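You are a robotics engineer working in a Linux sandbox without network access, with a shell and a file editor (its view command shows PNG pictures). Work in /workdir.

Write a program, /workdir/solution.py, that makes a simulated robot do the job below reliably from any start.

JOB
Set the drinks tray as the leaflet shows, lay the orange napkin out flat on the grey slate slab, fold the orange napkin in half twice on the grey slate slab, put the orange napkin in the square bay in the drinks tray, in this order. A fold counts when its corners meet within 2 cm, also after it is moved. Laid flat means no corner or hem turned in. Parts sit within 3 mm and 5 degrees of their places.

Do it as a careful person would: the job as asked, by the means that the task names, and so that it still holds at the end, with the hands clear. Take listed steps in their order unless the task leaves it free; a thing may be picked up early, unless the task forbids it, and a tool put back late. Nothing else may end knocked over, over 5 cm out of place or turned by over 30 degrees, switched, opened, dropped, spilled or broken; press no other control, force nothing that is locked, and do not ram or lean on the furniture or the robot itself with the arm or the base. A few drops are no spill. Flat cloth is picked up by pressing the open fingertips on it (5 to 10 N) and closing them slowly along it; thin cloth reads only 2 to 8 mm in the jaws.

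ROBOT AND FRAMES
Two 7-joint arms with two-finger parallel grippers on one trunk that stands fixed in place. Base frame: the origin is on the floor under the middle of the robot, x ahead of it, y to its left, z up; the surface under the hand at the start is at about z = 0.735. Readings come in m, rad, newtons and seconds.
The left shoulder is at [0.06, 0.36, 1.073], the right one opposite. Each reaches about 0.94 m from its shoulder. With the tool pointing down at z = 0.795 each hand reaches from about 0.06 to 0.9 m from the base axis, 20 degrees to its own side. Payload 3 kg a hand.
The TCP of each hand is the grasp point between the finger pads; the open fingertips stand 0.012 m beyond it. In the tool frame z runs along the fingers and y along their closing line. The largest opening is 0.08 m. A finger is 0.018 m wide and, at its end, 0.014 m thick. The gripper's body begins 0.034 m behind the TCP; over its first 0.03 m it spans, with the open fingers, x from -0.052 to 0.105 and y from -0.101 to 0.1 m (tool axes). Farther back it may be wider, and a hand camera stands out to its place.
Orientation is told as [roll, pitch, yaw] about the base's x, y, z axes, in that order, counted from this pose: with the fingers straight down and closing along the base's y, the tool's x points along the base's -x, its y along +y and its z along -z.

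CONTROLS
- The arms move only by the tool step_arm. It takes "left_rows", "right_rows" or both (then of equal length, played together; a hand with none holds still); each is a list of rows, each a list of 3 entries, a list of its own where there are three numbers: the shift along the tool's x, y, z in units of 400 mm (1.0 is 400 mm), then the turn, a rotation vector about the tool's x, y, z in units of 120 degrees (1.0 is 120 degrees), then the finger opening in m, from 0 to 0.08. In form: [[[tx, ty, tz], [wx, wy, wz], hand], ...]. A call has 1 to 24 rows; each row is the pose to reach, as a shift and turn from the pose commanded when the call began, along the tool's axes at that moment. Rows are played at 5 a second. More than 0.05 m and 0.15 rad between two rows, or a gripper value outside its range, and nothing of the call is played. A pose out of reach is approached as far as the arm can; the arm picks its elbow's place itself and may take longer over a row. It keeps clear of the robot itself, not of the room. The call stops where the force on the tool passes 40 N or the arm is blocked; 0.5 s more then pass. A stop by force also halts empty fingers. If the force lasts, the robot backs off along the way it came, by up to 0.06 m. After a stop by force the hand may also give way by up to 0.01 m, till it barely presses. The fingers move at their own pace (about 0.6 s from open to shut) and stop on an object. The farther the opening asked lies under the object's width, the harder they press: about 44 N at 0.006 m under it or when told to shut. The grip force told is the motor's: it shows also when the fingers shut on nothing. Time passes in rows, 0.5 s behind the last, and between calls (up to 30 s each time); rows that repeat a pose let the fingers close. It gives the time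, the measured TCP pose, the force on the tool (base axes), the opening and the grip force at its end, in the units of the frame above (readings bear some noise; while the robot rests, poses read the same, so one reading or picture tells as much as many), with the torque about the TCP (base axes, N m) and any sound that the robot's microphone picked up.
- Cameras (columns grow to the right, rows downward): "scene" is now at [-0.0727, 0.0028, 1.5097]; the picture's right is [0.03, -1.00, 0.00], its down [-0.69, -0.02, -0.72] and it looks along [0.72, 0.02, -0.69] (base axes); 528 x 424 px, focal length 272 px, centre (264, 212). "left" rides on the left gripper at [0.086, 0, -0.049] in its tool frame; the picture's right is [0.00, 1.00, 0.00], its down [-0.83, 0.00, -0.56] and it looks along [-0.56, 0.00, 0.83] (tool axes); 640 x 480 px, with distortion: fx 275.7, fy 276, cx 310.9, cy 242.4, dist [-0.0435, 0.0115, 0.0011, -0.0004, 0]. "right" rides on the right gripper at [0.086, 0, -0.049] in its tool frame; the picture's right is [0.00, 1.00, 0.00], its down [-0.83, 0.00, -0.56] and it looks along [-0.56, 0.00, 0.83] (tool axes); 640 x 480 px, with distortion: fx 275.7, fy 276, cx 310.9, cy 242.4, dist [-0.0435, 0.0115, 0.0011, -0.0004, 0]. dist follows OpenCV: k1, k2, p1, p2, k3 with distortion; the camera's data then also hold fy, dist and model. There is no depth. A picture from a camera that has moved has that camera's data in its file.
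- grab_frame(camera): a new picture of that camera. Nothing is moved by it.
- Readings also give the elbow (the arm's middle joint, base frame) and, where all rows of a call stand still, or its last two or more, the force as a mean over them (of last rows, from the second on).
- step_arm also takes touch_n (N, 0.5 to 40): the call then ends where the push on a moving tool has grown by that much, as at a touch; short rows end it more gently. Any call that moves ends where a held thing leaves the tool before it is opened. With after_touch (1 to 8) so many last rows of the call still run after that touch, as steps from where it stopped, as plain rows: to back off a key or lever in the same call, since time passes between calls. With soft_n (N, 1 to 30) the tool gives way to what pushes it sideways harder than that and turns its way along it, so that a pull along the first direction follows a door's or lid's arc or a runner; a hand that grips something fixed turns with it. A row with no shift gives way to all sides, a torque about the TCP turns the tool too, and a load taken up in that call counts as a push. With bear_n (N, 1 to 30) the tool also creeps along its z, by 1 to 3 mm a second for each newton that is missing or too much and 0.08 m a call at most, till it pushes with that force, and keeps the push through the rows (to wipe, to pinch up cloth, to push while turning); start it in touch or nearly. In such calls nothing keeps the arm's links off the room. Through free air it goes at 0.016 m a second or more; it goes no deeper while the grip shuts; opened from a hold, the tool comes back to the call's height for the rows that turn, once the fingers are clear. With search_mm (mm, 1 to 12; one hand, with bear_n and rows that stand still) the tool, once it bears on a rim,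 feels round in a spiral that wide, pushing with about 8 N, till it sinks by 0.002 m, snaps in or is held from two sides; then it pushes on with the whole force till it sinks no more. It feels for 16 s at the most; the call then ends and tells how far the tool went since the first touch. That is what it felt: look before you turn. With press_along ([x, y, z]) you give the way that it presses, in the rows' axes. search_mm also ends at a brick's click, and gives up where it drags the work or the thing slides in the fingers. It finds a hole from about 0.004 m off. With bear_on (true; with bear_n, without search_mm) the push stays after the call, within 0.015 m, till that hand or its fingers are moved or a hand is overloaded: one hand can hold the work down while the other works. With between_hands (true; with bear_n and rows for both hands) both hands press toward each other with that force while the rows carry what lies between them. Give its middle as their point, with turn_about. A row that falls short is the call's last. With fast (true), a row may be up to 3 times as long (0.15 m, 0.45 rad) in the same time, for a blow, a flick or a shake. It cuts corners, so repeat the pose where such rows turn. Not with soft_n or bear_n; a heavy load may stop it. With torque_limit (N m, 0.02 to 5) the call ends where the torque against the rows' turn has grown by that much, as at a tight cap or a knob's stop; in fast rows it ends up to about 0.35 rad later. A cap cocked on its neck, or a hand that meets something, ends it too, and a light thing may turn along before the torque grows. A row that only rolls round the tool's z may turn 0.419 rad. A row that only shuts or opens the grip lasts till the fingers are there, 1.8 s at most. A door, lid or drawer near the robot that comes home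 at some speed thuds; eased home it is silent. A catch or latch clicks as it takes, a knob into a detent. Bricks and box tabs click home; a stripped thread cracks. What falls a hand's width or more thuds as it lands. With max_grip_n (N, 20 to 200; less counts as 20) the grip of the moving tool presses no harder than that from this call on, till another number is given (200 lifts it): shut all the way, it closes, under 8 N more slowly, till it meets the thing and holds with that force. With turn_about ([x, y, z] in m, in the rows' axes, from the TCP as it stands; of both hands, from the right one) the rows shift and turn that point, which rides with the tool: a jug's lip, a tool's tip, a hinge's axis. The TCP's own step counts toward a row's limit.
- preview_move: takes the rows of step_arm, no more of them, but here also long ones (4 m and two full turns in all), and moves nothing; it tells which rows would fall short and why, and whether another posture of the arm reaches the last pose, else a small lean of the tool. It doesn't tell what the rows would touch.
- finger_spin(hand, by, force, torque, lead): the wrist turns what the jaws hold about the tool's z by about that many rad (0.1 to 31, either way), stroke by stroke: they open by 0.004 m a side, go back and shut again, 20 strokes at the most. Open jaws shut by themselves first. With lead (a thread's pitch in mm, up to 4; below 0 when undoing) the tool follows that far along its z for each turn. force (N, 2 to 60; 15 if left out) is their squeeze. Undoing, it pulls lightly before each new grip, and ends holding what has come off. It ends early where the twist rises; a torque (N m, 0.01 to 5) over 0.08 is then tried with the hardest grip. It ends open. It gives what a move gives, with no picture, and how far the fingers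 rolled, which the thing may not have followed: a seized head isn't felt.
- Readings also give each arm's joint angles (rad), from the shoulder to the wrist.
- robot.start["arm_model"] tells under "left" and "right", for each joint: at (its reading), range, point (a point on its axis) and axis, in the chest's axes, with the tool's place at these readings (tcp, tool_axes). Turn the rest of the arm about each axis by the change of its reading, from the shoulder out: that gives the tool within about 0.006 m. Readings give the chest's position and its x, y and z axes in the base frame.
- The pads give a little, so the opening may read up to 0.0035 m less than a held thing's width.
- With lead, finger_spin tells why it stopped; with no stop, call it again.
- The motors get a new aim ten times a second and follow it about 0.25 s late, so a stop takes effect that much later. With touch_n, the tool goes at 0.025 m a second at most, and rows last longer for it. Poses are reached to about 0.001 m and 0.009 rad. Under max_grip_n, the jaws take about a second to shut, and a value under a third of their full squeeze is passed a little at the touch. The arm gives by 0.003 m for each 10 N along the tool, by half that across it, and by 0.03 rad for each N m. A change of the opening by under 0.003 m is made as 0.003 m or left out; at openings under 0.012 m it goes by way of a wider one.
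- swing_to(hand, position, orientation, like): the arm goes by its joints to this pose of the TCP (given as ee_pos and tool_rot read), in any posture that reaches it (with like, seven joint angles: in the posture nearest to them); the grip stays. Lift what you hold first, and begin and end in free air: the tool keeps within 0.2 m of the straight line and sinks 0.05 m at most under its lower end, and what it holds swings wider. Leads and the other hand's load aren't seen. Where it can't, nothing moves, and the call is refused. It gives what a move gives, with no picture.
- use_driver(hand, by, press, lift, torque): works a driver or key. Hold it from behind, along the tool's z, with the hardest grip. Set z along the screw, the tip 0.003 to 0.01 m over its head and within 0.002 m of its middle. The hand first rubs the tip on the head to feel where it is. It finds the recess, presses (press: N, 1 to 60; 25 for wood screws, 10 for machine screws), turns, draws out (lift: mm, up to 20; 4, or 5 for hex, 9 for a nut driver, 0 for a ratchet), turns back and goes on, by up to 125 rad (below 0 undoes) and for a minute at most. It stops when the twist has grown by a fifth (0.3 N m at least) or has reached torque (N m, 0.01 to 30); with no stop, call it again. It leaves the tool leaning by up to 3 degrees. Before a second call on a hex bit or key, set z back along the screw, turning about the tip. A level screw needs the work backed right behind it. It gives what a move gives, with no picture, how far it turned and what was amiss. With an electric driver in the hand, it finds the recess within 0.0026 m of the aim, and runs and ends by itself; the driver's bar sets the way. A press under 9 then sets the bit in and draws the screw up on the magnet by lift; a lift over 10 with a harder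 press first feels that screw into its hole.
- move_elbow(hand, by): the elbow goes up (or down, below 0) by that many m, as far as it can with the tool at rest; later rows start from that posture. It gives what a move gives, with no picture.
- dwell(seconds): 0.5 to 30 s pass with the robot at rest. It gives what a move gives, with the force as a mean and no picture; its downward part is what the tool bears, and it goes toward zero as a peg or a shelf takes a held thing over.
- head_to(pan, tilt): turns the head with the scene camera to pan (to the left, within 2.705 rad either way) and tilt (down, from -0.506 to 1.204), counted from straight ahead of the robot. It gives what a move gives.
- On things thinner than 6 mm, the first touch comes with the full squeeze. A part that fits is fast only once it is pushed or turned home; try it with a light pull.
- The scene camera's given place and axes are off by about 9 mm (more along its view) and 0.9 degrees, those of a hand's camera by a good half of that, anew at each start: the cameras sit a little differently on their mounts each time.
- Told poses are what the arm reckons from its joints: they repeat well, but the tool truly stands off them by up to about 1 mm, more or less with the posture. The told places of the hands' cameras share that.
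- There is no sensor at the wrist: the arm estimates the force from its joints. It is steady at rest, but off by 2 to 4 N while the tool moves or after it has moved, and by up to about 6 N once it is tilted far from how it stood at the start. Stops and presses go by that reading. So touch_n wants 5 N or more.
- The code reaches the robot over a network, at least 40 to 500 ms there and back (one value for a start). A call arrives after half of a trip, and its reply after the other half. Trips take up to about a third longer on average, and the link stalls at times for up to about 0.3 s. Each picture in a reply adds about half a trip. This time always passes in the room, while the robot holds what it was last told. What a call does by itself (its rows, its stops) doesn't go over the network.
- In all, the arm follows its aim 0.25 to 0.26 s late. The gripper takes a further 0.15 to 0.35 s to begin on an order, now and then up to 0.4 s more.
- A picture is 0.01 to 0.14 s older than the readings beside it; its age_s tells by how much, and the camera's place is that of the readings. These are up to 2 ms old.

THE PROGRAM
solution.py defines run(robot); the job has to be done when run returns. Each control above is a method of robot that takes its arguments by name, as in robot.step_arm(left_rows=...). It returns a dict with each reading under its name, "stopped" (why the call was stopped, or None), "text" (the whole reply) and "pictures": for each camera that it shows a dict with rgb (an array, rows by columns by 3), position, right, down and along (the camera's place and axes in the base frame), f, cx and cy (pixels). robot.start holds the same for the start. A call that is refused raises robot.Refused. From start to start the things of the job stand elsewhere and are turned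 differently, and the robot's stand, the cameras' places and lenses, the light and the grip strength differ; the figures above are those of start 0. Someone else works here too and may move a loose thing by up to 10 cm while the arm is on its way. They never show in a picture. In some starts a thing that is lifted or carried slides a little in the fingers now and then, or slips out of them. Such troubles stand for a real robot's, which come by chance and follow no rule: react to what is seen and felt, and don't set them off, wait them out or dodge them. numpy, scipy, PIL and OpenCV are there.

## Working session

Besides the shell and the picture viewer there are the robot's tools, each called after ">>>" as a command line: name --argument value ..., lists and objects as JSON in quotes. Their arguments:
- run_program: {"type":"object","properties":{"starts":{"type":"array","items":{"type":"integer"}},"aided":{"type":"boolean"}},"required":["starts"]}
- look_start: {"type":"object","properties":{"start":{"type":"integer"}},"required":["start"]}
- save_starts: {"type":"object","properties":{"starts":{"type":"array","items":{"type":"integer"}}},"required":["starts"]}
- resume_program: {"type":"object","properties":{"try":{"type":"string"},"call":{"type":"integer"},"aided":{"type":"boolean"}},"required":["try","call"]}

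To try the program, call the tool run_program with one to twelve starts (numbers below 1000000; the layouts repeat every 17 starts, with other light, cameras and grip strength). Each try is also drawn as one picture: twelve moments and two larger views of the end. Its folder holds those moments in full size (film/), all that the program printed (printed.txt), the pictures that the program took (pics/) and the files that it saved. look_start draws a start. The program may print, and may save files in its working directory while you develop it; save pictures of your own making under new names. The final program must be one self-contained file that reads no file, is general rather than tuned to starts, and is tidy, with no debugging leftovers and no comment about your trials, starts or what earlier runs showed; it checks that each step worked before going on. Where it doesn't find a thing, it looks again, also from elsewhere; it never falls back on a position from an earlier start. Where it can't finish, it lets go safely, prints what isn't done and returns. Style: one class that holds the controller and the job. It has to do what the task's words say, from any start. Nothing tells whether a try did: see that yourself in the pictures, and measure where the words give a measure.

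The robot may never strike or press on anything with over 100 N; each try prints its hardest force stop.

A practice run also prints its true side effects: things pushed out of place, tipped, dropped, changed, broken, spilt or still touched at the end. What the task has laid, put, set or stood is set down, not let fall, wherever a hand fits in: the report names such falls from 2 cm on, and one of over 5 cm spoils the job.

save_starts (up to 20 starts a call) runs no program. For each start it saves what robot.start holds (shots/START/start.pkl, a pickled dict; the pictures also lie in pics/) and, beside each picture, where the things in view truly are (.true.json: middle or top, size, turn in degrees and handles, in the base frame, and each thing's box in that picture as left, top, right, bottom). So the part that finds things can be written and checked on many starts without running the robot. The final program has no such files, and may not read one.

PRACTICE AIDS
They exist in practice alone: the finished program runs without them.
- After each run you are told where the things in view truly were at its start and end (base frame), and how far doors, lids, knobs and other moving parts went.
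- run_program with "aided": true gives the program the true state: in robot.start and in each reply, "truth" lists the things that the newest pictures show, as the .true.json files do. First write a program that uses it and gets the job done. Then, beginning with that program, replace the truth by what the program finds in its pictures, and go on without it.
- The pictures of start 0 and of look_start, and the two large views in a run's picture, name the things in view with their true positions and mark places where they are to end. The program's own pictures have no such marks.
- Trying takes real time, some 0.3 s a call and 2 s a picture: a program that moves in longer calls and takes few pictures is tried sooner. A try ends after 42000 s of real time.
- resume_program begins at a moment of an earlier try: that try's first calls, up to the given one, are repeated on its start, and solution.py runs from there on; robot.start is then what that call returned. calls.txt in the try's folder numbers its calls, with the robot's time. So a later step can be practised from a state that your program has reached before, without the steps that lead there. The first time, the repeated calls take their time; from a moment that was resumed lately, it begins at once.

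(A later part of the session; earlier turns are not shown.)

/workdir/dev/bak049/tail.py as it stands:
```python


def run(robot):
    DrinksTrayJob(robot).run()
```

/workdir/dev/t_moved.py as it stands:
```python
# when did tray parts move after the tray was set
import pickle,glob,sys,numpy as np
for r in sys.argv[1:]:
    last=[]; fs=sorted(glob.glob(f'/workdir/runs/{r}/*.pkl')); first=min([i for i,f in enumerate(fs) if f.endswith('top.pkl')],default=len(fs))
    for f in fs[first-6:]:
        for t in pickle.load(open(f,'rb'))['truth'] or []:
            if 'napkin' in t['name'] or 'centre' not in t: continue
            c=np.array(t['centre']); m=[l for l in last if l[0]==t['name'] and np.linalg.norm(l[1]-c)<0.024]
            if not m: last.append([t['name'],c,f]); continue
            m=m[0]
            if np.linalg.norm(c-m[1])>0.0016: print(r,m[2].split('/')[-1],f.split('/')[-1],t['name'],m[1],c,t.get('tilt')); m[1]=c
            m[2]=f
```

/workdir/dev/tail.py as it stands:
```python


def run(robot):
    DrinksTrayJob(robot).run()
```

```bash
cd /workdir; for s in 155 159 162 164; do grep -B3 "doubled over" runs/050_start$s/log.txt | grep "^REL" | tr '\n' ' ' | cut -c1-300; echo; done; python3 dev/t_moved.py 050_start163 050_start154 050_start161 2>&1 | head -12 | cut -c1-200; sed -n '/^SHOT 10[34]/,/^SHOT 105/p;/^SHOT 110/,/^SHOT 111/p' runs/050_start161/log.txt | cut -c1-230 | head -24;  sed -n '/^SHOT 123/,/^SHOT 124/p' runs/050_start159/log.txt | cut -c1-250 | head; sed -n '/^SHOT 98/,/^SHOT 99/p' runs/050_start159/log.txt | cut -c1-250 | head
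```

```text
REL shut left 2.0 [[11, 0, 16]] REL shut right 2.0 [[14, 0, 19]] REL shut left 2.0 [[16, 1, 16]] REL shut right 2.0 [[7, 0, 21]] 

REL shut left 2.2 [[20, -1, 9]] REL shut right 1.8 [[2, 0, 23]] 

REL shut left 2.1 [[22, 0, 13]] REL shut right 1.8 [[5, 0, 22]] REL shut left 2.1 [[12, 0, 2]] REL shut right 1.8 [[12, 0, 24]] 

REL shut left 2.2 [[9, 0, 4]] REL shut right 2.2 [[19, -2, 5]] 

050_start163 102top.pkl 103top.pkl walnut drinks tray [ 0.8   -0.05   0.746] [ 0.803 -0.052  0.746] 0
050_start163 102top.pkl 103top.pkl walnut wine decanter [ 0.846 -0.087  0.807] [ 0.848 -0.09   0.807] 0
050_start163 102top.pkl 103top.pkl amber glass stopper [ 0.847 -0.086  0.875] [ 0.849 -0.09   0.875] 1
050_start163 102top.pkl 103top.pkl green liqueur glass [ 0.861 -0.213  0.77 ] [ 0.861 -0.216  0.77 ] 0
050_start163 102top.pkl 103top.pkl green liqueur glass [ 0.797 -0.211  0.77 ] [ 0.797 -0.214  0.77 ] 0
050_start163 102top.pkl 103top.pkl green liqueur glass [ 0.797 -0.156  0.77 ] [ 0.798 -0.159  0.77 ] 0
050_start163 102top.pkl 103top.pkl green liqueur glass [ 0.862 -0.157  0.77 ] [ 0.863 -0.161  0.77 ] 0
050_start163 102top.pkl 103top.pkl yellow olive pot [ 0.75  -0.085  0.767] [ 0.752 -0.086  0.767] 0
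050_start163 102top.pkl 103top.pkl yellow pot lid [ 0.749 -0.085  0.799] [ 0.752 -0.086  0.799] 0
SHOT 103 hang 757.0 open 0.1 top 1.024 [[683, 335, 98], [660, 424, 24], [649, 421, 274], [660, 229, 274]] sides [207. 118. 250. 192.]
H0.59
SHOT 104 mid 772.2 open 0.6 top 0.766 [[649, 329, 17], [690, 450, 4], [505, 443, -79], [455, 244, -1]] sides [213. 128. 203. 220.]
L0.52
  !right [  0.7   0.1 -45.7] 778.4 1613.9 [0.5557, 0.2519, 0.7699] [-0.004, 0.004, 1.569] [-0.4, 1.8, -3.1] 0.04 0.1  ['right hand out of reach, approached as far as the arm can: row 6 (row 6: the arm would meet the other arm; sho
  !right [ 175.2  809.1 -258.9] 780.2 1618.2 [0.5552, 0.2491, 0.7711] [0.004, 0.004, 1.56] [0.4, 1.2, -1.3] 0.04 0.0  ['right hand out of reach, approached as far as the arm can: row 1 (row 1: the arm would meet the other arm; sho
SWING left True [0.38 0.56 1.03] True [-0.59 -0.48  0.03  2.67  0.02  0.95 -0.8 ] [-0. -0.  0.] None
SHOT 105 top 790.7 open 0.56 top 0.759 [[665, 344, 20], [679, 464, 3], [514, 413, -85], [534, 234, 10]] sides [171. 122. 194. 204.]
SHOT 110 mid 875.1 open 0.62 top 0.767 [[623, 276, 27], [693, 420, 4], [510, 429, -70], [457, 220, 15]] sides [176. 162. 198. 232.]
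L0.51
  !right [-39.4   4.8  -2.2] 878.9 1879.2 [0.5261, 0.243, 0.7528] [0.044, 0.009, 1.595] [-3.7, 0.6, -0.8] 0.0057 14.5 stopped in row 12 (right hand): the force on the tool passed its limit []
MISHAP the right hand did not get to its place ['f', 'lay_out', 'carry', 'check_arrival'] 878.9
SWING left True [0.38 0.56 1.03] True [-0.59 -0.48  0.04  2.66  0.02  0.96 -0.8 ] [-0. -1. -0.] None
  !right [-36.   -0.1 -14.6] 892.9 1938.4 [0.5345, 0.2428, 0.7554] [0.058, 0.025, 1.616] [1.1, -0.6, -0.6] 0.0025 43.2 stopped in row 4 (right hand): the force on the tool passed its limit  []
SHOT 111 top 908.4 open 0.54 top 0.768 [[660, 284, 33], [689, 430, 4], [525, 426, -72], [536, 216, 19]] sides [142. 152. 181. 229.]
SHOT 123 mid 1194.5 open 0.57 top 0.765 [[606, 251, 1], [455, 255, 14], [484, 436, -104], [608, 483, 1]] sides [232. 152. 218. 169.]
L0.42
  !right [   0.3    0.9 -136. ] 1198.6 2310.6 [0.4557, 0.2593, 0.979] [0.001, 0.003, 1.569] [0.0, 0.3, 1.5] 0.0018 26.0  ['right hand out of reach, approached as far as the arm can: row 14 (row 14: the arm would meet the other arm; short by 0.01 m an
MISHAP the right hand did not get to its place ['f', 'lay_out', 'carry', 'check_arrival'] 1198.6
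SWING left True [0.38 0.56 1.03] True [-0.6  -0.48  0.04  2.66  0.02  0.96 -0.8 ] [-0. -0.  0.] None
SHOT 124 top 1233.2 open 0.4 top 0.763 [[608, 292, 1], [592, 250, 23], [539, 250, 2], [514, 267, -74]] sides [123.  50.  57.  82.]
SHOT 98 mid 733.5 open 0.77 top 0.77 [[550, 478, 22], [570, 238, 25], [738, 248, 1], [775, 457, 23]] sides [226. 241. 170. 213.]
L0.86
  !right [  0.1   0.1 -60. ] 736.2 1325.0 [0.5707, 0.257, 0.7701] [-0.03, -0.042, 1.569] [-0.4, 0.0, 0.0] 0.0398 0.1  ['right hand out of reach, approached as far as the arm can: row 5 (row 5: the arm would meet the other arm; short by 0.01 m and 0.0
  !right [ 188.9  813.  -257.9] 738.2 1327.3 [0.5689, 0.253, 0.7721] [-0.032, -0.042, 1.569] [0.7, 0.3, 0.3] 0.0398 0.0  ['right hand out of reach, approached as far as the arm can: row 1 (row 1: the arm would meet the other arm; short by 0.042 m and
SWING left True [0.38 0.56 1.03] True [-0.6  -0.48  0.04  2.66  0.02  0.95 -0.8 ] [ 0. -0.  0.] None
SHOT 99 top 749.2 open 0.78 top 0.758 [[550, 478, 22], [562, 231, 1], [738, 248, 1], [775, 458, 23]] sides [226. 248. 177. 214.]
```

```bash
cd /workdir; ls; ls dev; du -sh runs; wc -l dev/p*.py dev/tail.py; cat dev/build.sh
```

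```text
dev
lsall.py
pics
runs
shots
solution.py
start0
v
ba.pkl
bak034
bak035
bak037
bak041
bak049
base0.py
build.sh
cal.pkl
crop.py
cv.py
ed.py
fl.py
ik.py
jt.py
lay.py
lc.sh
lf.sh
lg.sh
lint.py
lp.py
lq.py
ls.py
mock.py
mont.py
off.py
old_xf_comb.py
old_xf_face.py
old_xf_scoop.py
p0_head.py
p1_motion.py
p2_camera.py
p3_trayvision.py
p4_partvision.py
p5_plan.py
p6_tray.py
p7_clothvision.py
p8_cloth.py
p9_fold.py
pv.py
queue.txt
smoke.sh
t_apex.py
t_ba.py
t_cal.py
t_chk.py
t_dec.py
t_det.py
t_droop.py
t_edge.py
t_f2.py
t_free.py
t_glare.py
t_hang.py
t_mask.py
t_moved.py
t_off.py
t_prof.py
t_reach.py
t_room.py
t_s1.py
t_sc.py
t_sheet.py
t_skim.py
t_spot.py
t_stow.py
t_take.py
t_tip.py
t_tq.py
t_trace.py
t_var.py
t_w.py
tail.py
x1.py
x10.py
x11.py
x12.py
x13.py
x14.py
x14b.py
x15.py
x16.py
x17.py
x19.py
x2.py
x20.py
x21.py
x22.py
x23.py
x24.py
x3.py
x4.py
x5.py
x6.py
x7.py
x8.py
x9.py
xc.py
xf.py
xlib.py
xp.py
zc.py
5.0G	runs
   179 dev/p0_head.py
    79 dev/p1_motion.py
    95 dev/p2_camera.py
    99 dev/p3_trayvision.py
   245 dev/p4_partvision.py
   142 dev/p5_plan.py
   410 dev/p6_tray.py
   118 dev/p7_clothvision.py
   413 dev/p8_cloth.py
   237 dev/p9_fold.py
    10 dev/pv.py
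     4 dev/tail.py
  2031 total
#!/bin/bash
cd /workdir
if [ -z "$1" ]; then cat dev/p[0-9]*.py dev/tail.py | sed '/^ *self\.\(rel\|note\)(/d; s/except Mishap as mishap/except Mishap/' > solution.py; else cat dev/p[0-9]*.py dev/xlib.py $(for f in "$@"; do echo dev/$f; done) > solution.py; fi
python3 dev/lint.py
```

```bash
cd /workdir; cat dev/p0_head.py dev/p1_motion.py
```

```text
"""Set the drinks tray, then spread the napkin on the slab, fold it twice and put it in the tray's bay."""

import contextlib
import itertools
from types import SimpleNamespace

import cv2
import numpy as np
from scipy import ndimage
from scipy.optimize import least_squares
from scipy.spatial.transform import Rotation

STEPS = ("set the drinks tray", "lay the napkin out flat", "fold the napkin twice", "put the napkin in the bay")
HANDS = ("left", "right")
SIDE = {"left": 1.0, "right": -1.0}
OTHER = {"left": "right", "right": "left"}
UP = np.array([0.0, 0.0, 1.0])
FINGERS_DOWN = np.diag([-1.0, 1.0, -1.0])
TABLE = 0.735
# After so many seconds no step with the napkin is begun anew.
PATIENCE = 4200

# Sections of a finger: z, half width, inner and outer face counted from the pad.
FINGER = ((0.012, 0.009, 0.0, 0.014), (-0.008, 0.009, 0.0, 0.016), (-0.009, 0.009, 0.005, 0.016),
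          (-0.022, 0.011, 0.011, 0.026), (-0.04, 0.011, 0.009, 0.027))
# The hand as boxes (low and high corner) and drums (radius, from z, to z) in the tool frame.
HAND_BOXES = np.array([[(-19, -104, -122), (19, 104, -34)], [(-26, -65, -110), (26, 65, -58)], [(-32, 0, -157), (32, 90, -115)],
                       [(-53, -17, -82), (-26, 17, -43)], [(72, -24, -88), (116, 24, -44)], [(26, -10, -100), (80, 10, -68)]]) / 1000
HAND_CORNERS = np.array([corner for box in HAND_BOXES for corner in itertools.product(*box.T)])
HAND_DRUMS = ((0.033, -0.11, -0.08), (0.044, -0.29, -0.107))
WRIST_BACK, WRIST_ASIDE, ARM_LENGTH = 0.207, 0.088, 0.719
REST_POSTURE = (-0.6, -0.5, 0.05, 2.7, 0.0, 1.0, -0.8)
# With the elbow out, a hand at the table's edge can point down and ahead: the postures for both.
EDGE_POSTURES = {"left": ((-1.4, 0.7, 1.3, 2.4, -1.0, 1.1, -0.8), (-1.8, 1.1, 1.3, 2.6, -2.3, 0.8, 0.0)),
                 "right": ((-0.1, 0.8, 1.0, 1.8, -0.9, 0.9, -0.3), (0.0, 0.9, 0.95, 1.95, -1.9, 0.7, 0.6))}
EYE, GAZE = np.array([0.086, 0.0, -0.049]), np.array([-0.56, 0.0, 0.83])

# The tray in its own frame: u runs from the bay to the glasses, v to the left of that.
TRAY_HALF = np.array([0.195, 0.102])
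TRAY_TOP, TRAY_FLOOR = TABLE + 0.022, TABLE + 0.009
BAY_MIDDLE, BAY_HALF = np.array([-0.095, 0.0]), np.array([0.092, 0.094])
SEATS = {"decanter": [(0.036, 0.046)], "pot": [(0.036, -0.05)],
         "glass": [(u, v) for u in (0.106, 0.162) for v in (0.064, 0.0, -0.064)]}
SEAT_RADIUS = {"decanter": 0.0288, "pot": 0.0288, "glass": 0.0176}
LEAFLET_WIDTH = 0.42

# The parts are round: (radius, height) from the foot up.
PROFILES = {kind: np.array(profile) / 1000 for kind, profile in {
    "decanter": [(26.5, 0), (28, 2.7), (28, 75), (12.9, 100), (12.2, 121), (14.3, 122.6), (14.9, 128)],
    "stopper": [(6.1, 0), (7.5, 3.2), (7.8, 15), (10, 15.2), (14.8, 18.2), (14.7, 30.7), (8.7, 37.3)],
    "pot": [(24.7, 0), (27.9, 3.2), (27.9, 46.6), (27.1, 48.2)],
    "lid": [(20.5, 0), (22.5, 5.8), (27.6, 6.1), (28.2, 10.6), (7.7, 15.6), (9, 27.5), (5.7, 31.2)],
    "glass": [(16.8, 0), (18.8, 54.2)],
    "ring": [(19, 0), (19, 16)]}.items()}
# Shapes whose outlines show within those of the parts.
INSIDES = {kind: np.array(profile) / 1000 for kind, profile in {
    "decanter": [(24.2, 6.5), (25.3, 73.5), (18.7, 84)],
    "pot": [(23.3, 48.2), (23.3, 48.4)],
    "lid": [(7.7, 15.6), (9, 27.5), (5.7, 31.2)],
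    "glass": [(15.5, 11.4), (17, 53.8)]}.items()}
# What to look for round each part's axis: colour, height, inner and outer radius, weight.
MARKS = {
    "pot": [("yellow", 0.047, 0.0235, 0.028, 0.7), ("dark", 0.047, 0, 0.02, 0.5), ("dark", 0.047, 0.024, 0.028, -0.5), ("yellow", 0.047, 0.034, 0.04, -0.5)],
    "lid": [("yellow", 0.01, 0.012, 0.026, 0.8), ("green", 0.027, 0, 0.006, 0.4), ("green", 0.027, 0.012, 0.017, -0.8), ("yellow", 0.01, 0.033, 0.04, -0.8)],
    "glass": [("green", 0.008, 0, 0.014, 0.6), ("green", 0.045, 0, 0.016, 0.6), ("green", 0.025, 0.025, 0.032, -1.0)],
    "decanter": [("wine", 0.012, 0, 0.023, 0.6), ("wine", 0.07, 0, 0.023, 0.6), ("wine", 0.04, 0.038, 0.05, -1.2)],
    "stopper": [("amber", 0.026, 0, 0.013, 1.2), ("amber", 0.026, 0.019, 0.027, -1.2)],
    "ring": [("walnut", 0.012, 0.008, 0.018, 1.2), ("walnut", 0.012, 0.024, 0.032, -1.5)]}
# What shows of each part however it lies: a colour, and the height and radius of a ball full of it.
BLOBS = {"pot": ("yellow", 0.022, 0.022), "lid": ("yellow", 0.008, 0.018), "glass": ("green", 0.027, 0.015),
         "decanter": ("wine", 0.043, 0.024), "stopper": ("amber", 0.024, 0.011)}
# The ways a fallen part may point: tilt from upright and step between headings, in degrees.
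TUMBLES = ((0, 360), (22, 40), (45, 24), (68, 15), (90, 6), (112, 20), (137, 24), (179, 360))
# Freedoms of a fit are rows of a shift of the part's foot and a change of its axis.
SLIDING, FLOATING = np.eye(6)[:2], np.eye(6)[:3]
COUNTS = {"pot": 1, "lid": 1, "glass": 6, "decanter": 1, "stopper": 1, "ring": 1}
# How high over its foot the fingertips take each part, and how wide it is there.
GRIPS = {"decanter": (0.098, 0.027), "stopper": (0.0185, 0.029), "pot": (0.033, 0.056), "lid": (0.0175, 0.017), "glass": (0.035, 0.037)}
# The part that each closure sits in, and how deep.
CLOSES = {"stopper": ("decanter", 0.015), "lid": ("pot", 0.006)}
# Where each hand looks from in a survey: x, y counted from the tray, z, yaw, pitch.
TOURS = {"left": ((0.66, 0.16, 0.98, 0.0, 0.15), (0.68, -0.01, 0.95, 0.0, 0.15), (0.74, 0.16, 0.98, -1.57, 0.1),
                  (0.73, 0.06, 0.94, -3.14, 0.45), (0.6, 0.1, 0.94, -3.14, 0.45)),
         "right": ((0.66, -0.02, 0.98, 0.0, 0.15), (0.64, -0.28, 0.98, 0.0, 0.15), (0.74, -0.18, 0.98, 1.57, 0.1),
                   (0.73, -0.04, 0.94, 3.14, 0.45), (0.59, -0.27, 0.95, 3.14, 0.45), (0.79, -0.3, 0.96, 3.14, 0.5))}
# Close looks at the empty tray, which pin down how each camera sits on its hand.
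CLOSE_LOOKS = {"left": ((0.72, 0.08, 0.835, -1.4, 0.0), (0.75, 0.04, 0.835, -0.3, -0.15)),
               "right": ((0.74, -0.06, 0.835, 1.4, 0.0), (0.75, -0.02, 0.835, 0.3, -0.15))}
PITCHES, YAWS = np.radians(np.arange(-140, 141, 2.5)), np.radians(np.arange(-180, 180, 7.5))

NAPKIN = 0.26
# The strip of table top in front of the slab.
TABLE_MARGIN = 0.0295
# The height of the TCP with the fingertips on flat cloth, and the leans tried for that.
ON_CLOTH, LEANS = TABLE + 0.0135, sorted(np.arange(-0.6, 0.61, 0.03), key=abs)
# The yaws at which the hands work side by side, with their cameras on the outside.
ABREAST = {"left": -np.pi / 2, "right": np.pi / 2}
# The outward directions of the right, far, left and near hem.
HEMS = np.array([(0.0, -1.0), (1.0, 0.0), (0.0, 1.0), (-1.0, 0.0)])
# How far a hem is slid out over the table's edge, try by try, and the tilt at which a finger gets under it there.
OVERHANGS, SCOOP_TILT = (0.02, 0.027, 0.02), 0.65
# How far from a corner the fingers take the hem.
INSET = 0.014
# What the jaws read at least on cloth, on a single hem that is doubled over, and on hems that stand crosswise.
THINNEST, DOUBLED, CROSSWISE = 0.0004, 0.00195, 0.007
# For each fold: the hem's length and, for each hand, how far it strokes out to its corner, how far it
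# leans away from the other, and how far off it puts the hem down to allow for the way that settles.
FIRST_FOLD = dict(width=NAPKIN, strokes={"left": 0.03, "right": 0.03}, apart={"left": 0.0, "right": 0.24},
                  allowance={"left": (0.002, 0.003), "right": (-0.003, -0.004)})
SECOND_FOLD = dict(width=NAPKIN / 2, strokes={"left": 0.025, "right": 0.0}, apart={"left": 0.12, "right": 0.24},
                   allowance={"left": (-0.001, -0.001), "right": (-0.004, -0.002)})


class Unfinished(Exception):
    """A step of the job could not be done."""


class Mishap(Exception):
    """A move with the napkin went otherwise than planned."""


def attitude(yaw=0.0, pitch=0.0, roll=0.0):
    """Tool axes (as columns) for angles counted from the fingers-down pose."""
    return Rotation.from_euler("xyz", [roll, pitch, yaw]).as_matrix() @ FINGERS_DOWN


def turn_between(a, b):
    return Rotation.from_matrix(a.T @ b).as_rotvec()


def turned(axes, rotvec):
    return axes @ rotation(rotvec)


def swing(a, b):
    """The shortest rotation vector that takes direction a to direction b."""
    normal = np.cross(a, b)
    return unit(normal) * np.arctan2(length(normal), np.sum(a * b, axis=-1))[..., None]


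def rotation(rotvec):
    return Rotation.from_rotvec(rotvec).as_matrix()


def length(v):
    return np.linalg.norm(v, axis=-1)


def unit(v):
    v = np.asarray(v, float)
    return v / np.maximum(length(v), 1e-12)[..., None]


def heading(angle):
    return np.stack([np.cos(angle), np.sin(angle)], axis=-1)


def bearing(v):
    return np.arctan2(v[..., 1], v[..., 0])


def across(v):
    return np.stack([-v[..., 1], v[..., 0]], axis=-1)


def wrap(angle, period=2 * np.pi):
    return (angle + period / 2) % period - period / 2


def ramp(value, low, high):
    return np.clip((value - low) / (high - low), 0.0, 1.0)


def at(xy, z):
    """Points of the plan view lifted to height z."""
    xy = np.asarray(xy, float)[..., :2]
    return np.concatenate([xy, np.broadcast_to(z, xy.shape[:-1])[..., None]], axis=-1)


class DrinksTrayJob:
    def __init__(self, robot):
        self.robot = robot
        self.state = dict(robot.start)
        self.opening = {hand: 0.08 for hand in HANDS}
        chest = np.array(self.state["chest position"])
        self.shoulder = {hand: chest + self.state["arm_model"][hand]["point"][0] for hand in HANDS}
        self.mount = {camera: np.zeros(6) for camera in (*HANDS, "scene")}
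        self.white = {camera: np.array([210.0, 203.0, 183.0]) for camera in self.mount}
        self.tray = self.slab = self.stage = None
        self.steps_done = 0
        self.parts = []
        self.held = {hand: None for hand in HANDS}
        self.pinching = set()
        self.leaflet = self.heap = np.zeros((0, 3))

    # ------------------------------------------------------------------ motion

    def pose(self, hand):
        roll, pitch, yaw = self.state[hand + "_tool_rot"]
        return np.array(self.state[hand + "_ee_pos"]), attitude(yaw, pitch, roll)

    def width(self, hand):
        return self.state[hand + "_width"]

    def play(self, paths, **options):
        """Run equally long lists of (position, axes, opening), one a hand; gives the reason of a stop."""
        while any(paths.values()):
            lead = max(self.rows_needed(self.pose(hand), path[0], 0.048, 0.145) for hand, path in paths.items())
            paths = {hand: self.line(self.pose(hand), path[0], lead, path[0][2]) + path[1:] for hand, path in paths.items()}
            rows = {}
            for hand, path in paths.items():
                origin, axes = self.pose(hand)
                self.opening[hand] = path[:24][-1][2]
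                rows[hand + "_rows"] = [[((p - origin) @ axes / 0.4).tolist(), (turn_between(axes, r) / np.radians(120)).tolist(), float(w)]
                                        for p, r, w in path[:24]]
            self.state.update(self.robot.step_arm(**rows, **options))
            if self.state["stopped"]:
                return self.state["stopped"]
            paths = {hand: path[24:] for hand, path in paths.items()}
        return None

    @staticmethod
    def rows_needed(start, end, step, turn=0.13):
        return max(1, int(np.ceil(max(length(end[0] - start[0]) / step, length(turn_between(start[1], end[1])) / turn))))

    @staticmethod
    def line(start, end, count, opening):
        rotvec = turn_between(start[1], end[1])
        return [(start[0] + (end[0] - start[0]) * s, turned(start[1], rotvec * s), opening)
                for s in np.arange(1, count + 1) / count]

    def through(self, hand, poses, opening=None, step=0.04, **options):
        """Move one hand along straight lines through the poses."""
        opening = self.opening[hand] if opening is None else opening
        path, last = [], self.pose(hand)
        for pose in poses:
            path += self.line(last, pose, self.rows_needed(last, pose, step), opening)
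            last = pose
        return self.play({hand: path}, **options)

    def move(self, hand, position=None, axes=None, opening=None, step=0.04, **options):
        position = self.pose(hand)[0] if position is None else np.asarray(position, float)
        axes = self.pose(hand)[1] if axes is None else axes
        return self.through(hand, [(position, axes)], opening, step, **options)

    def together(self, routes, step=0.04, **options):
        """Move both hands in time with each other through as many poses each."""
        paths, last = {hand: [] for hand in routes}, {hand: self.pose(hand) for hand in routes}
        for poses in zip(*routes.values()):
            count = max(self.rows_needed(last[hand], pose, step) for hand, pose in zip(routes, poses))
            for hand, pose in zip(routes, poses):
                paths[hand] += self.line(last[hand], pose, count, self.opening[hand])
                last[hand] = pose
        return self.play(paths, **options)

    def fingers(self, hand, openings, **options):
        return self.play({hand: [(*self.pose(hand), w) for w in openings]}, **options)
```

```bash
cd /workdir; cat dev/p8_cloth.py | head -330
```

```text
    # ------------------------------------------------------ handling the napkin

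    def reaching(self, hand, position, yaw):
        """The pose at this place that leans away from the shoulder no more than the reach calls for."""
        about = np.cross(unit(at(position - self.shoulder[hand], 0.0)), UP)
        axes = rotation(np.arange(0, 1.1, 0.01)[:, None] * about) @ attitude(yaw)
        return position, axes[np.argmax(np.minimum(self.spare_reach(hand, position, axes), 0.008))]

    def on_cloth(self, spot):
        return at(spot, ON_CLOTH + (TRAY_FLOOR - TABLE) * self.in_bay(spot))

    def footing(self, hand, spot, yaws, opening=0.044, height=0.0):
        """Tool axes that set both fingertips on this spot with room round the hand, or None."""
        yaws = [yaw for yaw in yaws if abs(wrap(yaw - self.easy_yaw(hand, at(spot, TABLE)))) < 2.7]
        if not yaws or (not height and spot[0] < self.edge + 0.005):
            return None
        axes = Rotation.from_euler("yz", list(itertools.product(LEANS, yaws))).as_matrix() @ FINGERS_DOWN
        positions = np.tile(self.on_cloth(spot) + height * UP, (len(axes), 1))
        fits = np.minimum(self.spare_reach(hand, positions + 0.02 * UP, axes), self.clearance(hand, positions, axes, opening, self.obstacles())) > 0.007
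        return axes[fits.argmax()] if fits.any() else None

    def either_way(self, hand, spot, yaw):
        easy = self.easy_yaw(hand, at(spot, TABLE))
        return sorted((yaw, yaw + np.pi), key=lambda angle: abs(wrap(angle - easy)))

    def check_arrival(self, hand, position):
        if length(self.pose(hand)[0] - position) > 0.012:
            raise Mishap(f"the {hand} hand did not get to its place")

    @staticmethod
    def check_room(hand, axes):
        if axes is None:
            raise Mishap(f"the {hand} hand has no room at the napkin")

    def hover(self, hand, spot, axes, opening=0.044, height=0.08):
        self.check_room(hand, axes)
        self.travel(hand, at(spot, TABLE + height), axes, opening)
        self.check_arrival(hand, at(spot, TABLE + height))

    def touch_down(self, hand, spot, axes):
        self.move(hand, self.on_cloth(spot) + 0.016 * UP, axes, step=0.012)
        self.move(hand, self.on_cloth(spot) - 0.0135 * UP, axes, step=0.005, touch_n=6)
        self.check_arrival(hand, self.on_cloth(spot))

    def pinch(self, hand, spot, axes):
        """Press the open fingertips on the cloth and close them slowly along it."""
        self.check_room(hand, axes)
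        self.touch_down(hand, spot, axes)
        for _ in range(3):
            openings = [min(self.width(hand), 0.08), *np.arange(min(self.width(hand), 0.08), 0.004, -0.005), 0.0, 0.0]
            if not self.fingers(hand, openings, bear_n=7, press_along=(-UP @ axes).tolist(), max_grip_n=20):
                break
        self.fingers(hand, [0.0])
        self.pinching.add(hand)
        self.check_pinches()

    def check_pinches(self):
        for hand in self.pinching:
            if self.width(hand) < THINNEST:
                raise Mishap(f"the napkin is not in the {hand} hand")

    def carry(self, routes, step=0.02):
        """Take the napkin through stops of (spot, height over the table, yaw), as many for each hand, easing in and out."""
        stops = {hand: np.array([(*self.pose(hand)[0], self.yaw_of(hand))] + [(*spot, TABLE + height, yaw) for spot, height, yaw in route])
                 for hand, route in routes.items()}
        run = np.append(0.0, np.cumsum(np.max([length(np.diff(stop, axis=0) * (1, 1, 1, 0.2)) for stop in stops.values()], axis=0)))
        count = np.arange(1, int(run[-1] / step) + 5)
        speeds = np.minimum(np.minimum(count, count[::-1]), 4)
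        rows = {hand: np.column_stack([np.interp(run[-1] * np.cumsum(speeds) / speeds.sum(), run, values) for values in stop.T])
                for hand, stop in stops.items()}
        self.together({hand: [self.reaching(hand, row[:3], row[3]) for row in rows[hand]] for hand in rows})
        self.check_pinches()
        for hand, stop in stops.items():
            self.check_arrival(hand, stop[-1, :3])

    def lay(self, ends, way, drop, run_up, step=0.02):
        """Bring the hanging napkin in on a gentle slope, so that its lower end trails, and lay it down up to the given stops."""
        routes = {hand: [(spot - (drop + run_up) * way, drop + 0.03, yaw), (spot - (drop - 0.025) * way, drop - 0.025, yaw), (spot, height, yaw)]
                  for hand, (spot, height, yaw) in ends.items()}
        self.carry({hand: route[:1] for hand, route in routes.items()})
        self.carry({hand: route[1:] for hand, route in routes.items()}, step)

    def yaw_of(self, hand):
        return self.lean_and_twist(hand, *self.pose(hand))[1]

    def release(self, hands):
        self.play({hand: [(self.pose(hand)[0] + lift * UP, self.pose(hand)[1], 0.04) for lift in (0, 0, 0, 0, 0.01, 0.025, 0.04, 0.06)]
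                   for hand in hands})
        self.pinching -= set(hands)

    def put_down(self):
        """Lower whatever the hands still have of the napkin over the slab, and let go of it."""
        self.pinching = {hand for hand in self.pinching if self.width(hand) >= THINNEST}
        if "left" in self.pinching and self.pose("left")[0][2] > TABLE + 0.16:
            self.pinching.discard("right")
        for hand in [hand for hand in HANDS if hand not in self.pinching]:
            self.release([hand])
            if hand == "right" or self.pinching:
                self.park(hand)
        if self.pinching:
            spots = {hand: np.maximum(self.pose(hand)[0][:2], (self.edge + 0.06, -np.inf)) for hand in self.pinching}
            height = max(TABLE + 0.04, *(self.pose(hand)[0][2] for hand in spots))
            if len(spots) == 1 and height > TABLE + 0.06 and all(spot[1] > self.slab[0, 1] - 0.05 or spot[0] < self.edge + 0.11 for spot in spots.values()):
                spots = {hand: self.stage if hand == "left" else self.right_place() for hand in spots}
            self.together({hand: [self.reaching(hand, at(spot, z), self.yaw_of(hand)) for z in (height, TABLE + 0.035)]
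                           for hand, spot in spots.items()}, step=0.02)
            self.release(spots)

    def drag(self, start, end, yaw, turn=0.0, opening=0.07):
        """Press the left fingertips on the napkin, and slide and turn it."""
        easy = self.easy_yaw("left", at(start, TABLE))
        yaw = easy - turn / 2 + wrap(yaw - easy + turn / 2, np.pi)
        shares = np.linspace(0, 1, 2 + int(abs(turn) / 0.8))
        spots = start + shares[:, None] * (end - start)
        for first in self.either_way("left", start, yaw) if abs(turn) < 0.8 else [yaw]:
            route = [self.footing("left", spot, [first + share * turn], opening) for spot, share in zip(spots, shares)]
            if all(axes is not None for axes in route):
                break
        else:
            raise Mishap("the left hand has no room to slide the napkin")
        self.hover("left", start, route[0], opening)
        self.touch_down("left", start, route[0])
        self.through("left", list(zip(at(spots, self.pose("left")[0][2]), route)), step=0.008, bear_n=4, press_along=(-UP @ route[0]).tolist())
        self.move("left", self.pose("left")[0] + 0.05 * UP, step=0.015)

    def view_from_above(self, spot):
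        self.make_room_for("left")
        axes = attitude(0.0, 0.39)
        self.travel("left", *self.within_reach("left", at(spot, TABLE + 0.33) - axes @ EYE, axes), 0.08)
        return self.look("left")

    def survey_napkin(self):
        for shift in ((-0.03, 0.0), (-0.06, -0.12), (-0.06, 0.1)):
            napkin = self.see_napkin(self.view_from_above(self.stage + shift))
            if napkin:
                return napkin
        raise Mishap("the napkin is not on the slab")

    def find_napkin(self):
        """The napkin on the slab, brought back there if it lies in the bay or before the tray."""
        with contextlib.suppress(Mishap):
            return self.survey_napkin()
        front = np.array([self.edge + 0.08, self.tray[1]])
        for middle in (self.on_tray(BAY_MIDDLE), front + (0, 0.1), front - (0, 0.12)):
            hand = "left" if middle[1] > -0.05 else "right"
            napkin = self.see_round(hand, middle)
            grips = [(spot, self.footing(hand, spot, YAWS[::6], 0.06))
                     for spot in (napkin.centre, *(napkin.centre + napkin.points) / 2)] if napkin else []
            for spot, axes in [grip for grip in grips if grip[1] is not None][:1]:
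                self.hover(hand, spot, axes, 0.06)
                self.pinch(hand, spot, axes)
                self.carry({hand: [(stop, 0.38, self.yaw_of(hand)) for stop in (spot, (front[0], spot[1]), self.right_place())]})
                self.put_down()
                return self.survey_napkin()
        raise Unfinished("the napkin is nowhere within reach")

    def look_down(self, hand, middle):
        self.make_room_for(hand)
        axes = attitude(0.0, 0.2)
        self.travel(hand, *self.within_reach(hand, at(middle - (0.06, 0.0), TABLE + 0.26) - axes @ EYE, axes), 0.08)
        return self.look(hand)

    def see_round(self, hand, middle):
        """What there is of the napkin round a place in the bay or beside the slab."""
        area = np.maximum(middle - 0.15, (self.edge + 0.004, -np.inf)), middle + 0.15
        return self.see_napkin(self.look_down(hand, middle), self.on_cloth(middle)[2] - 0.008, area)

    def corner_below(self, hand, point, reach):
        """The napkin's corner at this point, as the hand hovering over it sees it now."""
        napkin = self.see_napkin(self.look(hand))
        if not napkin or length(napkin.outline - point).min() > reach:
            raise Mishap("the napkin no longer lies where it was seen")
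        return self.corner_near(napkin, point, reach) or self.corner_at(napkin.outline, length(napkin.outline - point).argmin())

    # ----------------------------------------------------- spreading the napkin

    def right_place(self):
        """Where the right hand holds the napkin's near right corner."""
        return np.array([self.slab[0, 0] + 0.08, self.stage[1] - 0.125])

    def corner_grip(self, hand, point, side, inset=0.0):
        """Where and how to take a corner so that a hem, at best that towards the other hand, stands uncreased between the pads."""
        top = -SIDE[hand] * across(side)
        for (along, inward), turn in itertools.product(((top, side), (side, top)), (0.0, 0.3, -0.3)):
            spot = point + INSET * along + inset * inward
            axes = self.footing(hand, spot, [bearing(along) + turn])
            if axes is not None:
                break
        return spot, axes

    def pinch_corner(self, hand, point, side, reach=0.03):
        for inset in (0.003, 0.006, 0.012):
            self.hover(hand, *self.corner_grip(hand, point, side))
            point = self.corner_below(hand, point, reach).point
            with contextlib.suppress(Mishap):
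                return self.pinch(hand, *self.corner_grip(hand, point, side, inset))
            self.release([hand])
            self.check_pinches()
        raise Mishap(f"the {hand} hand does not get hold of the napkin's corner")

    def hem_grips(self, napkin, inset):
        """Grips some way along the edges that leave the corners, the best first."""
        grips = []
        for corner, k in itertools.product(napkin.corners, (0, 1)):
            run = np.clip(corner.runs[k] - 0.025, 0.025, 0.065)
            index = corner.index + (1 - 2 * k) * int(run / 0.002)
            before, point, after = napkin.outline.take([index - 6, index, index + 6], axis=0, mode="wrap")
            spot = point + inset * across(unit(after - before))
            axes = self.footing("left", spot, self.either_way("left", spot, bearing(after - before)))
            merit = (min(corner.runs[k], 0.13) + min(corner.runs[1 - k], 0.05)) * (1 + self.is_whole(napkin.outline, corner))
            if axes is not None:
                grips.append((merit, spot, axes))
        return [grip[1:] for grip in sorted(grips, key=lambda grip: -grip[0])]

    def outermost(self, napkin, measure):
        """The corner that lies farthest out by this measure, be it a blunt one."""
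        if not napkin:
            raise Mishap("the napkin is not where it was laid")
        reach = measure(napkin.outline)
        reach[[corner.index % len(reach) for corner in napkin.corners]] += 0.025
        return self.corner_at(napkin.outline, reach.argmax())

    def trail(self):
        """Let the napkin hang from the left hand and lay it down so that its lowest corner lies before the right hand."""
        goal = bend = self.right_place() - (0.035, 0.03)
        for _ in range(4):
            end = bend + (0.05, 0.27)
            self.make_room_for("left")
            self.carry({"left": [((self.pose("left")[0][:2] + self.stage) / 2, 0.3, self.yaw_of("left")), (bend + (0.02, 0.1), 0.39, 0.0),
                                 (bend - (0, 0.25), 0.37, 0.0)]}, 0.035)
            self.carry({"left": [(bend, 0.24, 0.0), (end, 0.05, -0.4)]})
            self.travel("right", at(goal - (0, 0.03), TABLE + 0.19), attitude(ABREAST["right"]), 0.08)
            tip = self.outermost(self.see_napkin(self.look("right")), lambda points: length(points - end))
            if length(tip.point - end) < 0.22:
                self.release(["left"])
                self.make_room_for("left")
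                self.pinch_corner("left", tip.point, tip.ways[1])
            elif tip.point[0] < self.edge + 0.012 or self.corner_grip("right", tip.point, tip.ways[0])[1] is None:
                bend = goal + np.clip(bend - tip.point, -0.03, (0.03, 0.0))
            else:
                return tip
        raise Mishap("no corner of the napkin came within the right hand's reach")

    def hang(self, spot, angle, most, yaws):
        """Lift the napkin with both hands, the right one over the spot, and part them till it is taut."""
        spots = {hand: self.pose(hand)[0][:2] for hand in HANDS}
        span = min(length(spots["left"] - spots["right"]), most)
        ends = {"left": spot + span * heading(angle), "right": spot}
        self.carry({hand: [(spots[hand], 0.14, self.yaw_of(hand)), (ends[hand], 0.29, yaws[hand])] for hand in HANDS})
        self.move("left", at(spot + (most + 0.002) * heading(angle), TABLE + 0.29), step=0.004, touch_n=6)
        self.check_pinches()
        return length(self.pose("left")[0] - self.pose("right")[0]) - 0.004

    def leave_to_right_hand(self):
        """Let go with the left hand and look with it at the napkin, which the right one still holds."""
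        self.release(["left"])
        axes = attitude(ABREAST["left"], 0.39)
        self.travel("left", at(self.stage + (-0.07, 0.12), TABLE + 0.3) - axes @ EYE, axes, 0.08)
        return self.see_napkin(self.look("left"))

    def first_grip(self, napkin, choice, top_only, folded):
        """Spot, axes and opening for picking the napkin up; a narrow pinch takes only the top layer."""
        inset, opening = (0.024, 0.032) if top_only or folded else (0.017, 0.044)
        grips = self.hem_grips(napkin, inset)[:5] or [(napkin.centre, self.footing("left", napkin.centre, YAWS[::6]))]
        if folded:
            side = unit(napkin.sides[1])
            spot = napkin.points[2] - 0.06 * side + (inset + 0.004) * across(side)
            grips = [(spot, self.footing("left", spot, self.either_way("left", spot, bearing(side))))]
        return *grips[choice % len(grips)], opening

    def take_next_corner(self):
        """Lay the napkin down aslant and take the corner that trails with the left hand; tells whether that is next to the right hand's."""
        place, yaws = self.right_place(), {"left": self.yaw_of("left"), "right": ABREAST["right"]}
        span = self.hang(place + (-0.07, 0.04), 1.0, 0.34, yaws)
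        slant = min(np.clip(np.arccos(min(NAPKIN / (span + 0.035), 1.0)), 0.4, 0.75) + 0.2,
                    np.arcsin(min((self.slab[1, 1] - 0.065 - place[1]) / span, 1.0)))
        self.lay({"left": (place + span * heading(slant), 0.03, yaws["left"]), "right": (place, 0.035, yaws["right"])},
                 heading(slant + 0.15 - np.pi / 2), 0.19, 0.06)
        corner = self.outermost(self.leave_to_right_hand(), lambda points: points @ heading(slant + 1.75) - (length(points - place) < 0.14))
        apart = place - corner.point
        if length(apart) < 0.175:
            self.release(["right"])
            self.make_room_for("left")
        else:
            self.carry({"right": [(corner.point + max(length(apart), 0.2) * unit(apart), 0.03, bearing(-apart))]})
        self.pinch_corner("left", corner.point, corner.ways[1], 0.05)
        return 0.175 <= length(apart) < 0.31

    def open_out(self, spot, axes, opening):
        """Pick the napkin up here, and go from corner to corner till two neighbouring ones are in the hands."""
        self.hover("left", spot, axes, opening)
        self.pinch("left", spot, axes)
        for _ in range(4):
            if "right" not in self.pinching:
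                tip = self.trail()
                self.pinch_corner("right", tip.point, tip.ways[0])
            if self.take_next_corner():
                return
        raise Mishap("no two neighbouring corners of the napkin came to light")

    def take_near_corners(self, napkin):
        along = unit(napkin.sides[3])
        self.hover("left", napkin.points[3] - 0.1 * along, attitude(ABREAST["left"]), height=0.16)
        self.pinch_corner("right", napkin.points[0], across(along))
        self.pinch_corner("left", napkin.points[3], across(along), 0.04)

    def lay_out(self):
        """Hang the napkin from two corners and lay it down, if it hangs open with those over the table's edge, where they uncurl."""
        span = self.hang(self.stage - (0.06, 0.117), np.pi / 2, NAPKIN - 0.022, ABREAST)
        hangs_open = any(self.hanging_share() > 0.56 for _ in range(4))
        shoulder = self.shoulder["right"]
        middle = self.stage[1] - 0.025 * ramp(self.stage[1] - shoulder[1], 0.7, 0.745)
        lanes = {hand: middle + SIDE[hand] * span / 2 for hand in HANDS}
        far = shoulder[0] + np.sqrt(0.925 ** 2 - (lanes["right"] - shoulder[1]) ** 2)
        near, height, drop = (np.clip(far - 0.3, self.edge - 0.055, self.edge - 0.045), 0.012, 0.255) if hangs_open else (self.edge + 0.06, 0.035, 0.21)
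        self.lay({hand: (np.array([near, lanes[hand]]), height, ABREAST[hand]) for hand in HANDS}, HEMS[3], drop, min(far - near - drop, 0.1))
        napkin = self.leave_to_right_hand()
        if hangs_open and (not napkin or napkin.share < 0.42):
            self.carry({"right": [(self.pose("right")[0][:2], 0.38, ABREAST["right"])]})
            raise Mishap("too little of the napkin lies on the table to let go of it")
        if hangs_open and napkin.share < 0.62:
            self.carry({"right": [((near + 0.02 + 0.08 * ramp(napkin.share, 0.62, 0.52), lanes["right"]), 0.02, ABREAST["right"])]}, 0.01)
        self.release(["right"])

    def draw_hem(self, napkin, k, goal):
        """Slide the napkin by one hem till that lies square with its middle at the goal."""
        side = unit(napkin.sides[k])
        starts = np.linspace(napkin.points[k] + napkin.sides[k] / 2 + 0.035 * across(side), napkin.centre, 8)
        start = max(starts, key=lambda point: min(0.012, *(self.depth_in(napkin, point + off * side) for off in (-0.04, 0.04))))
        turn = np.clip(wrap(bearing(across(HEMS[k])) - bearing(side)), -0.5, 0.5)
```

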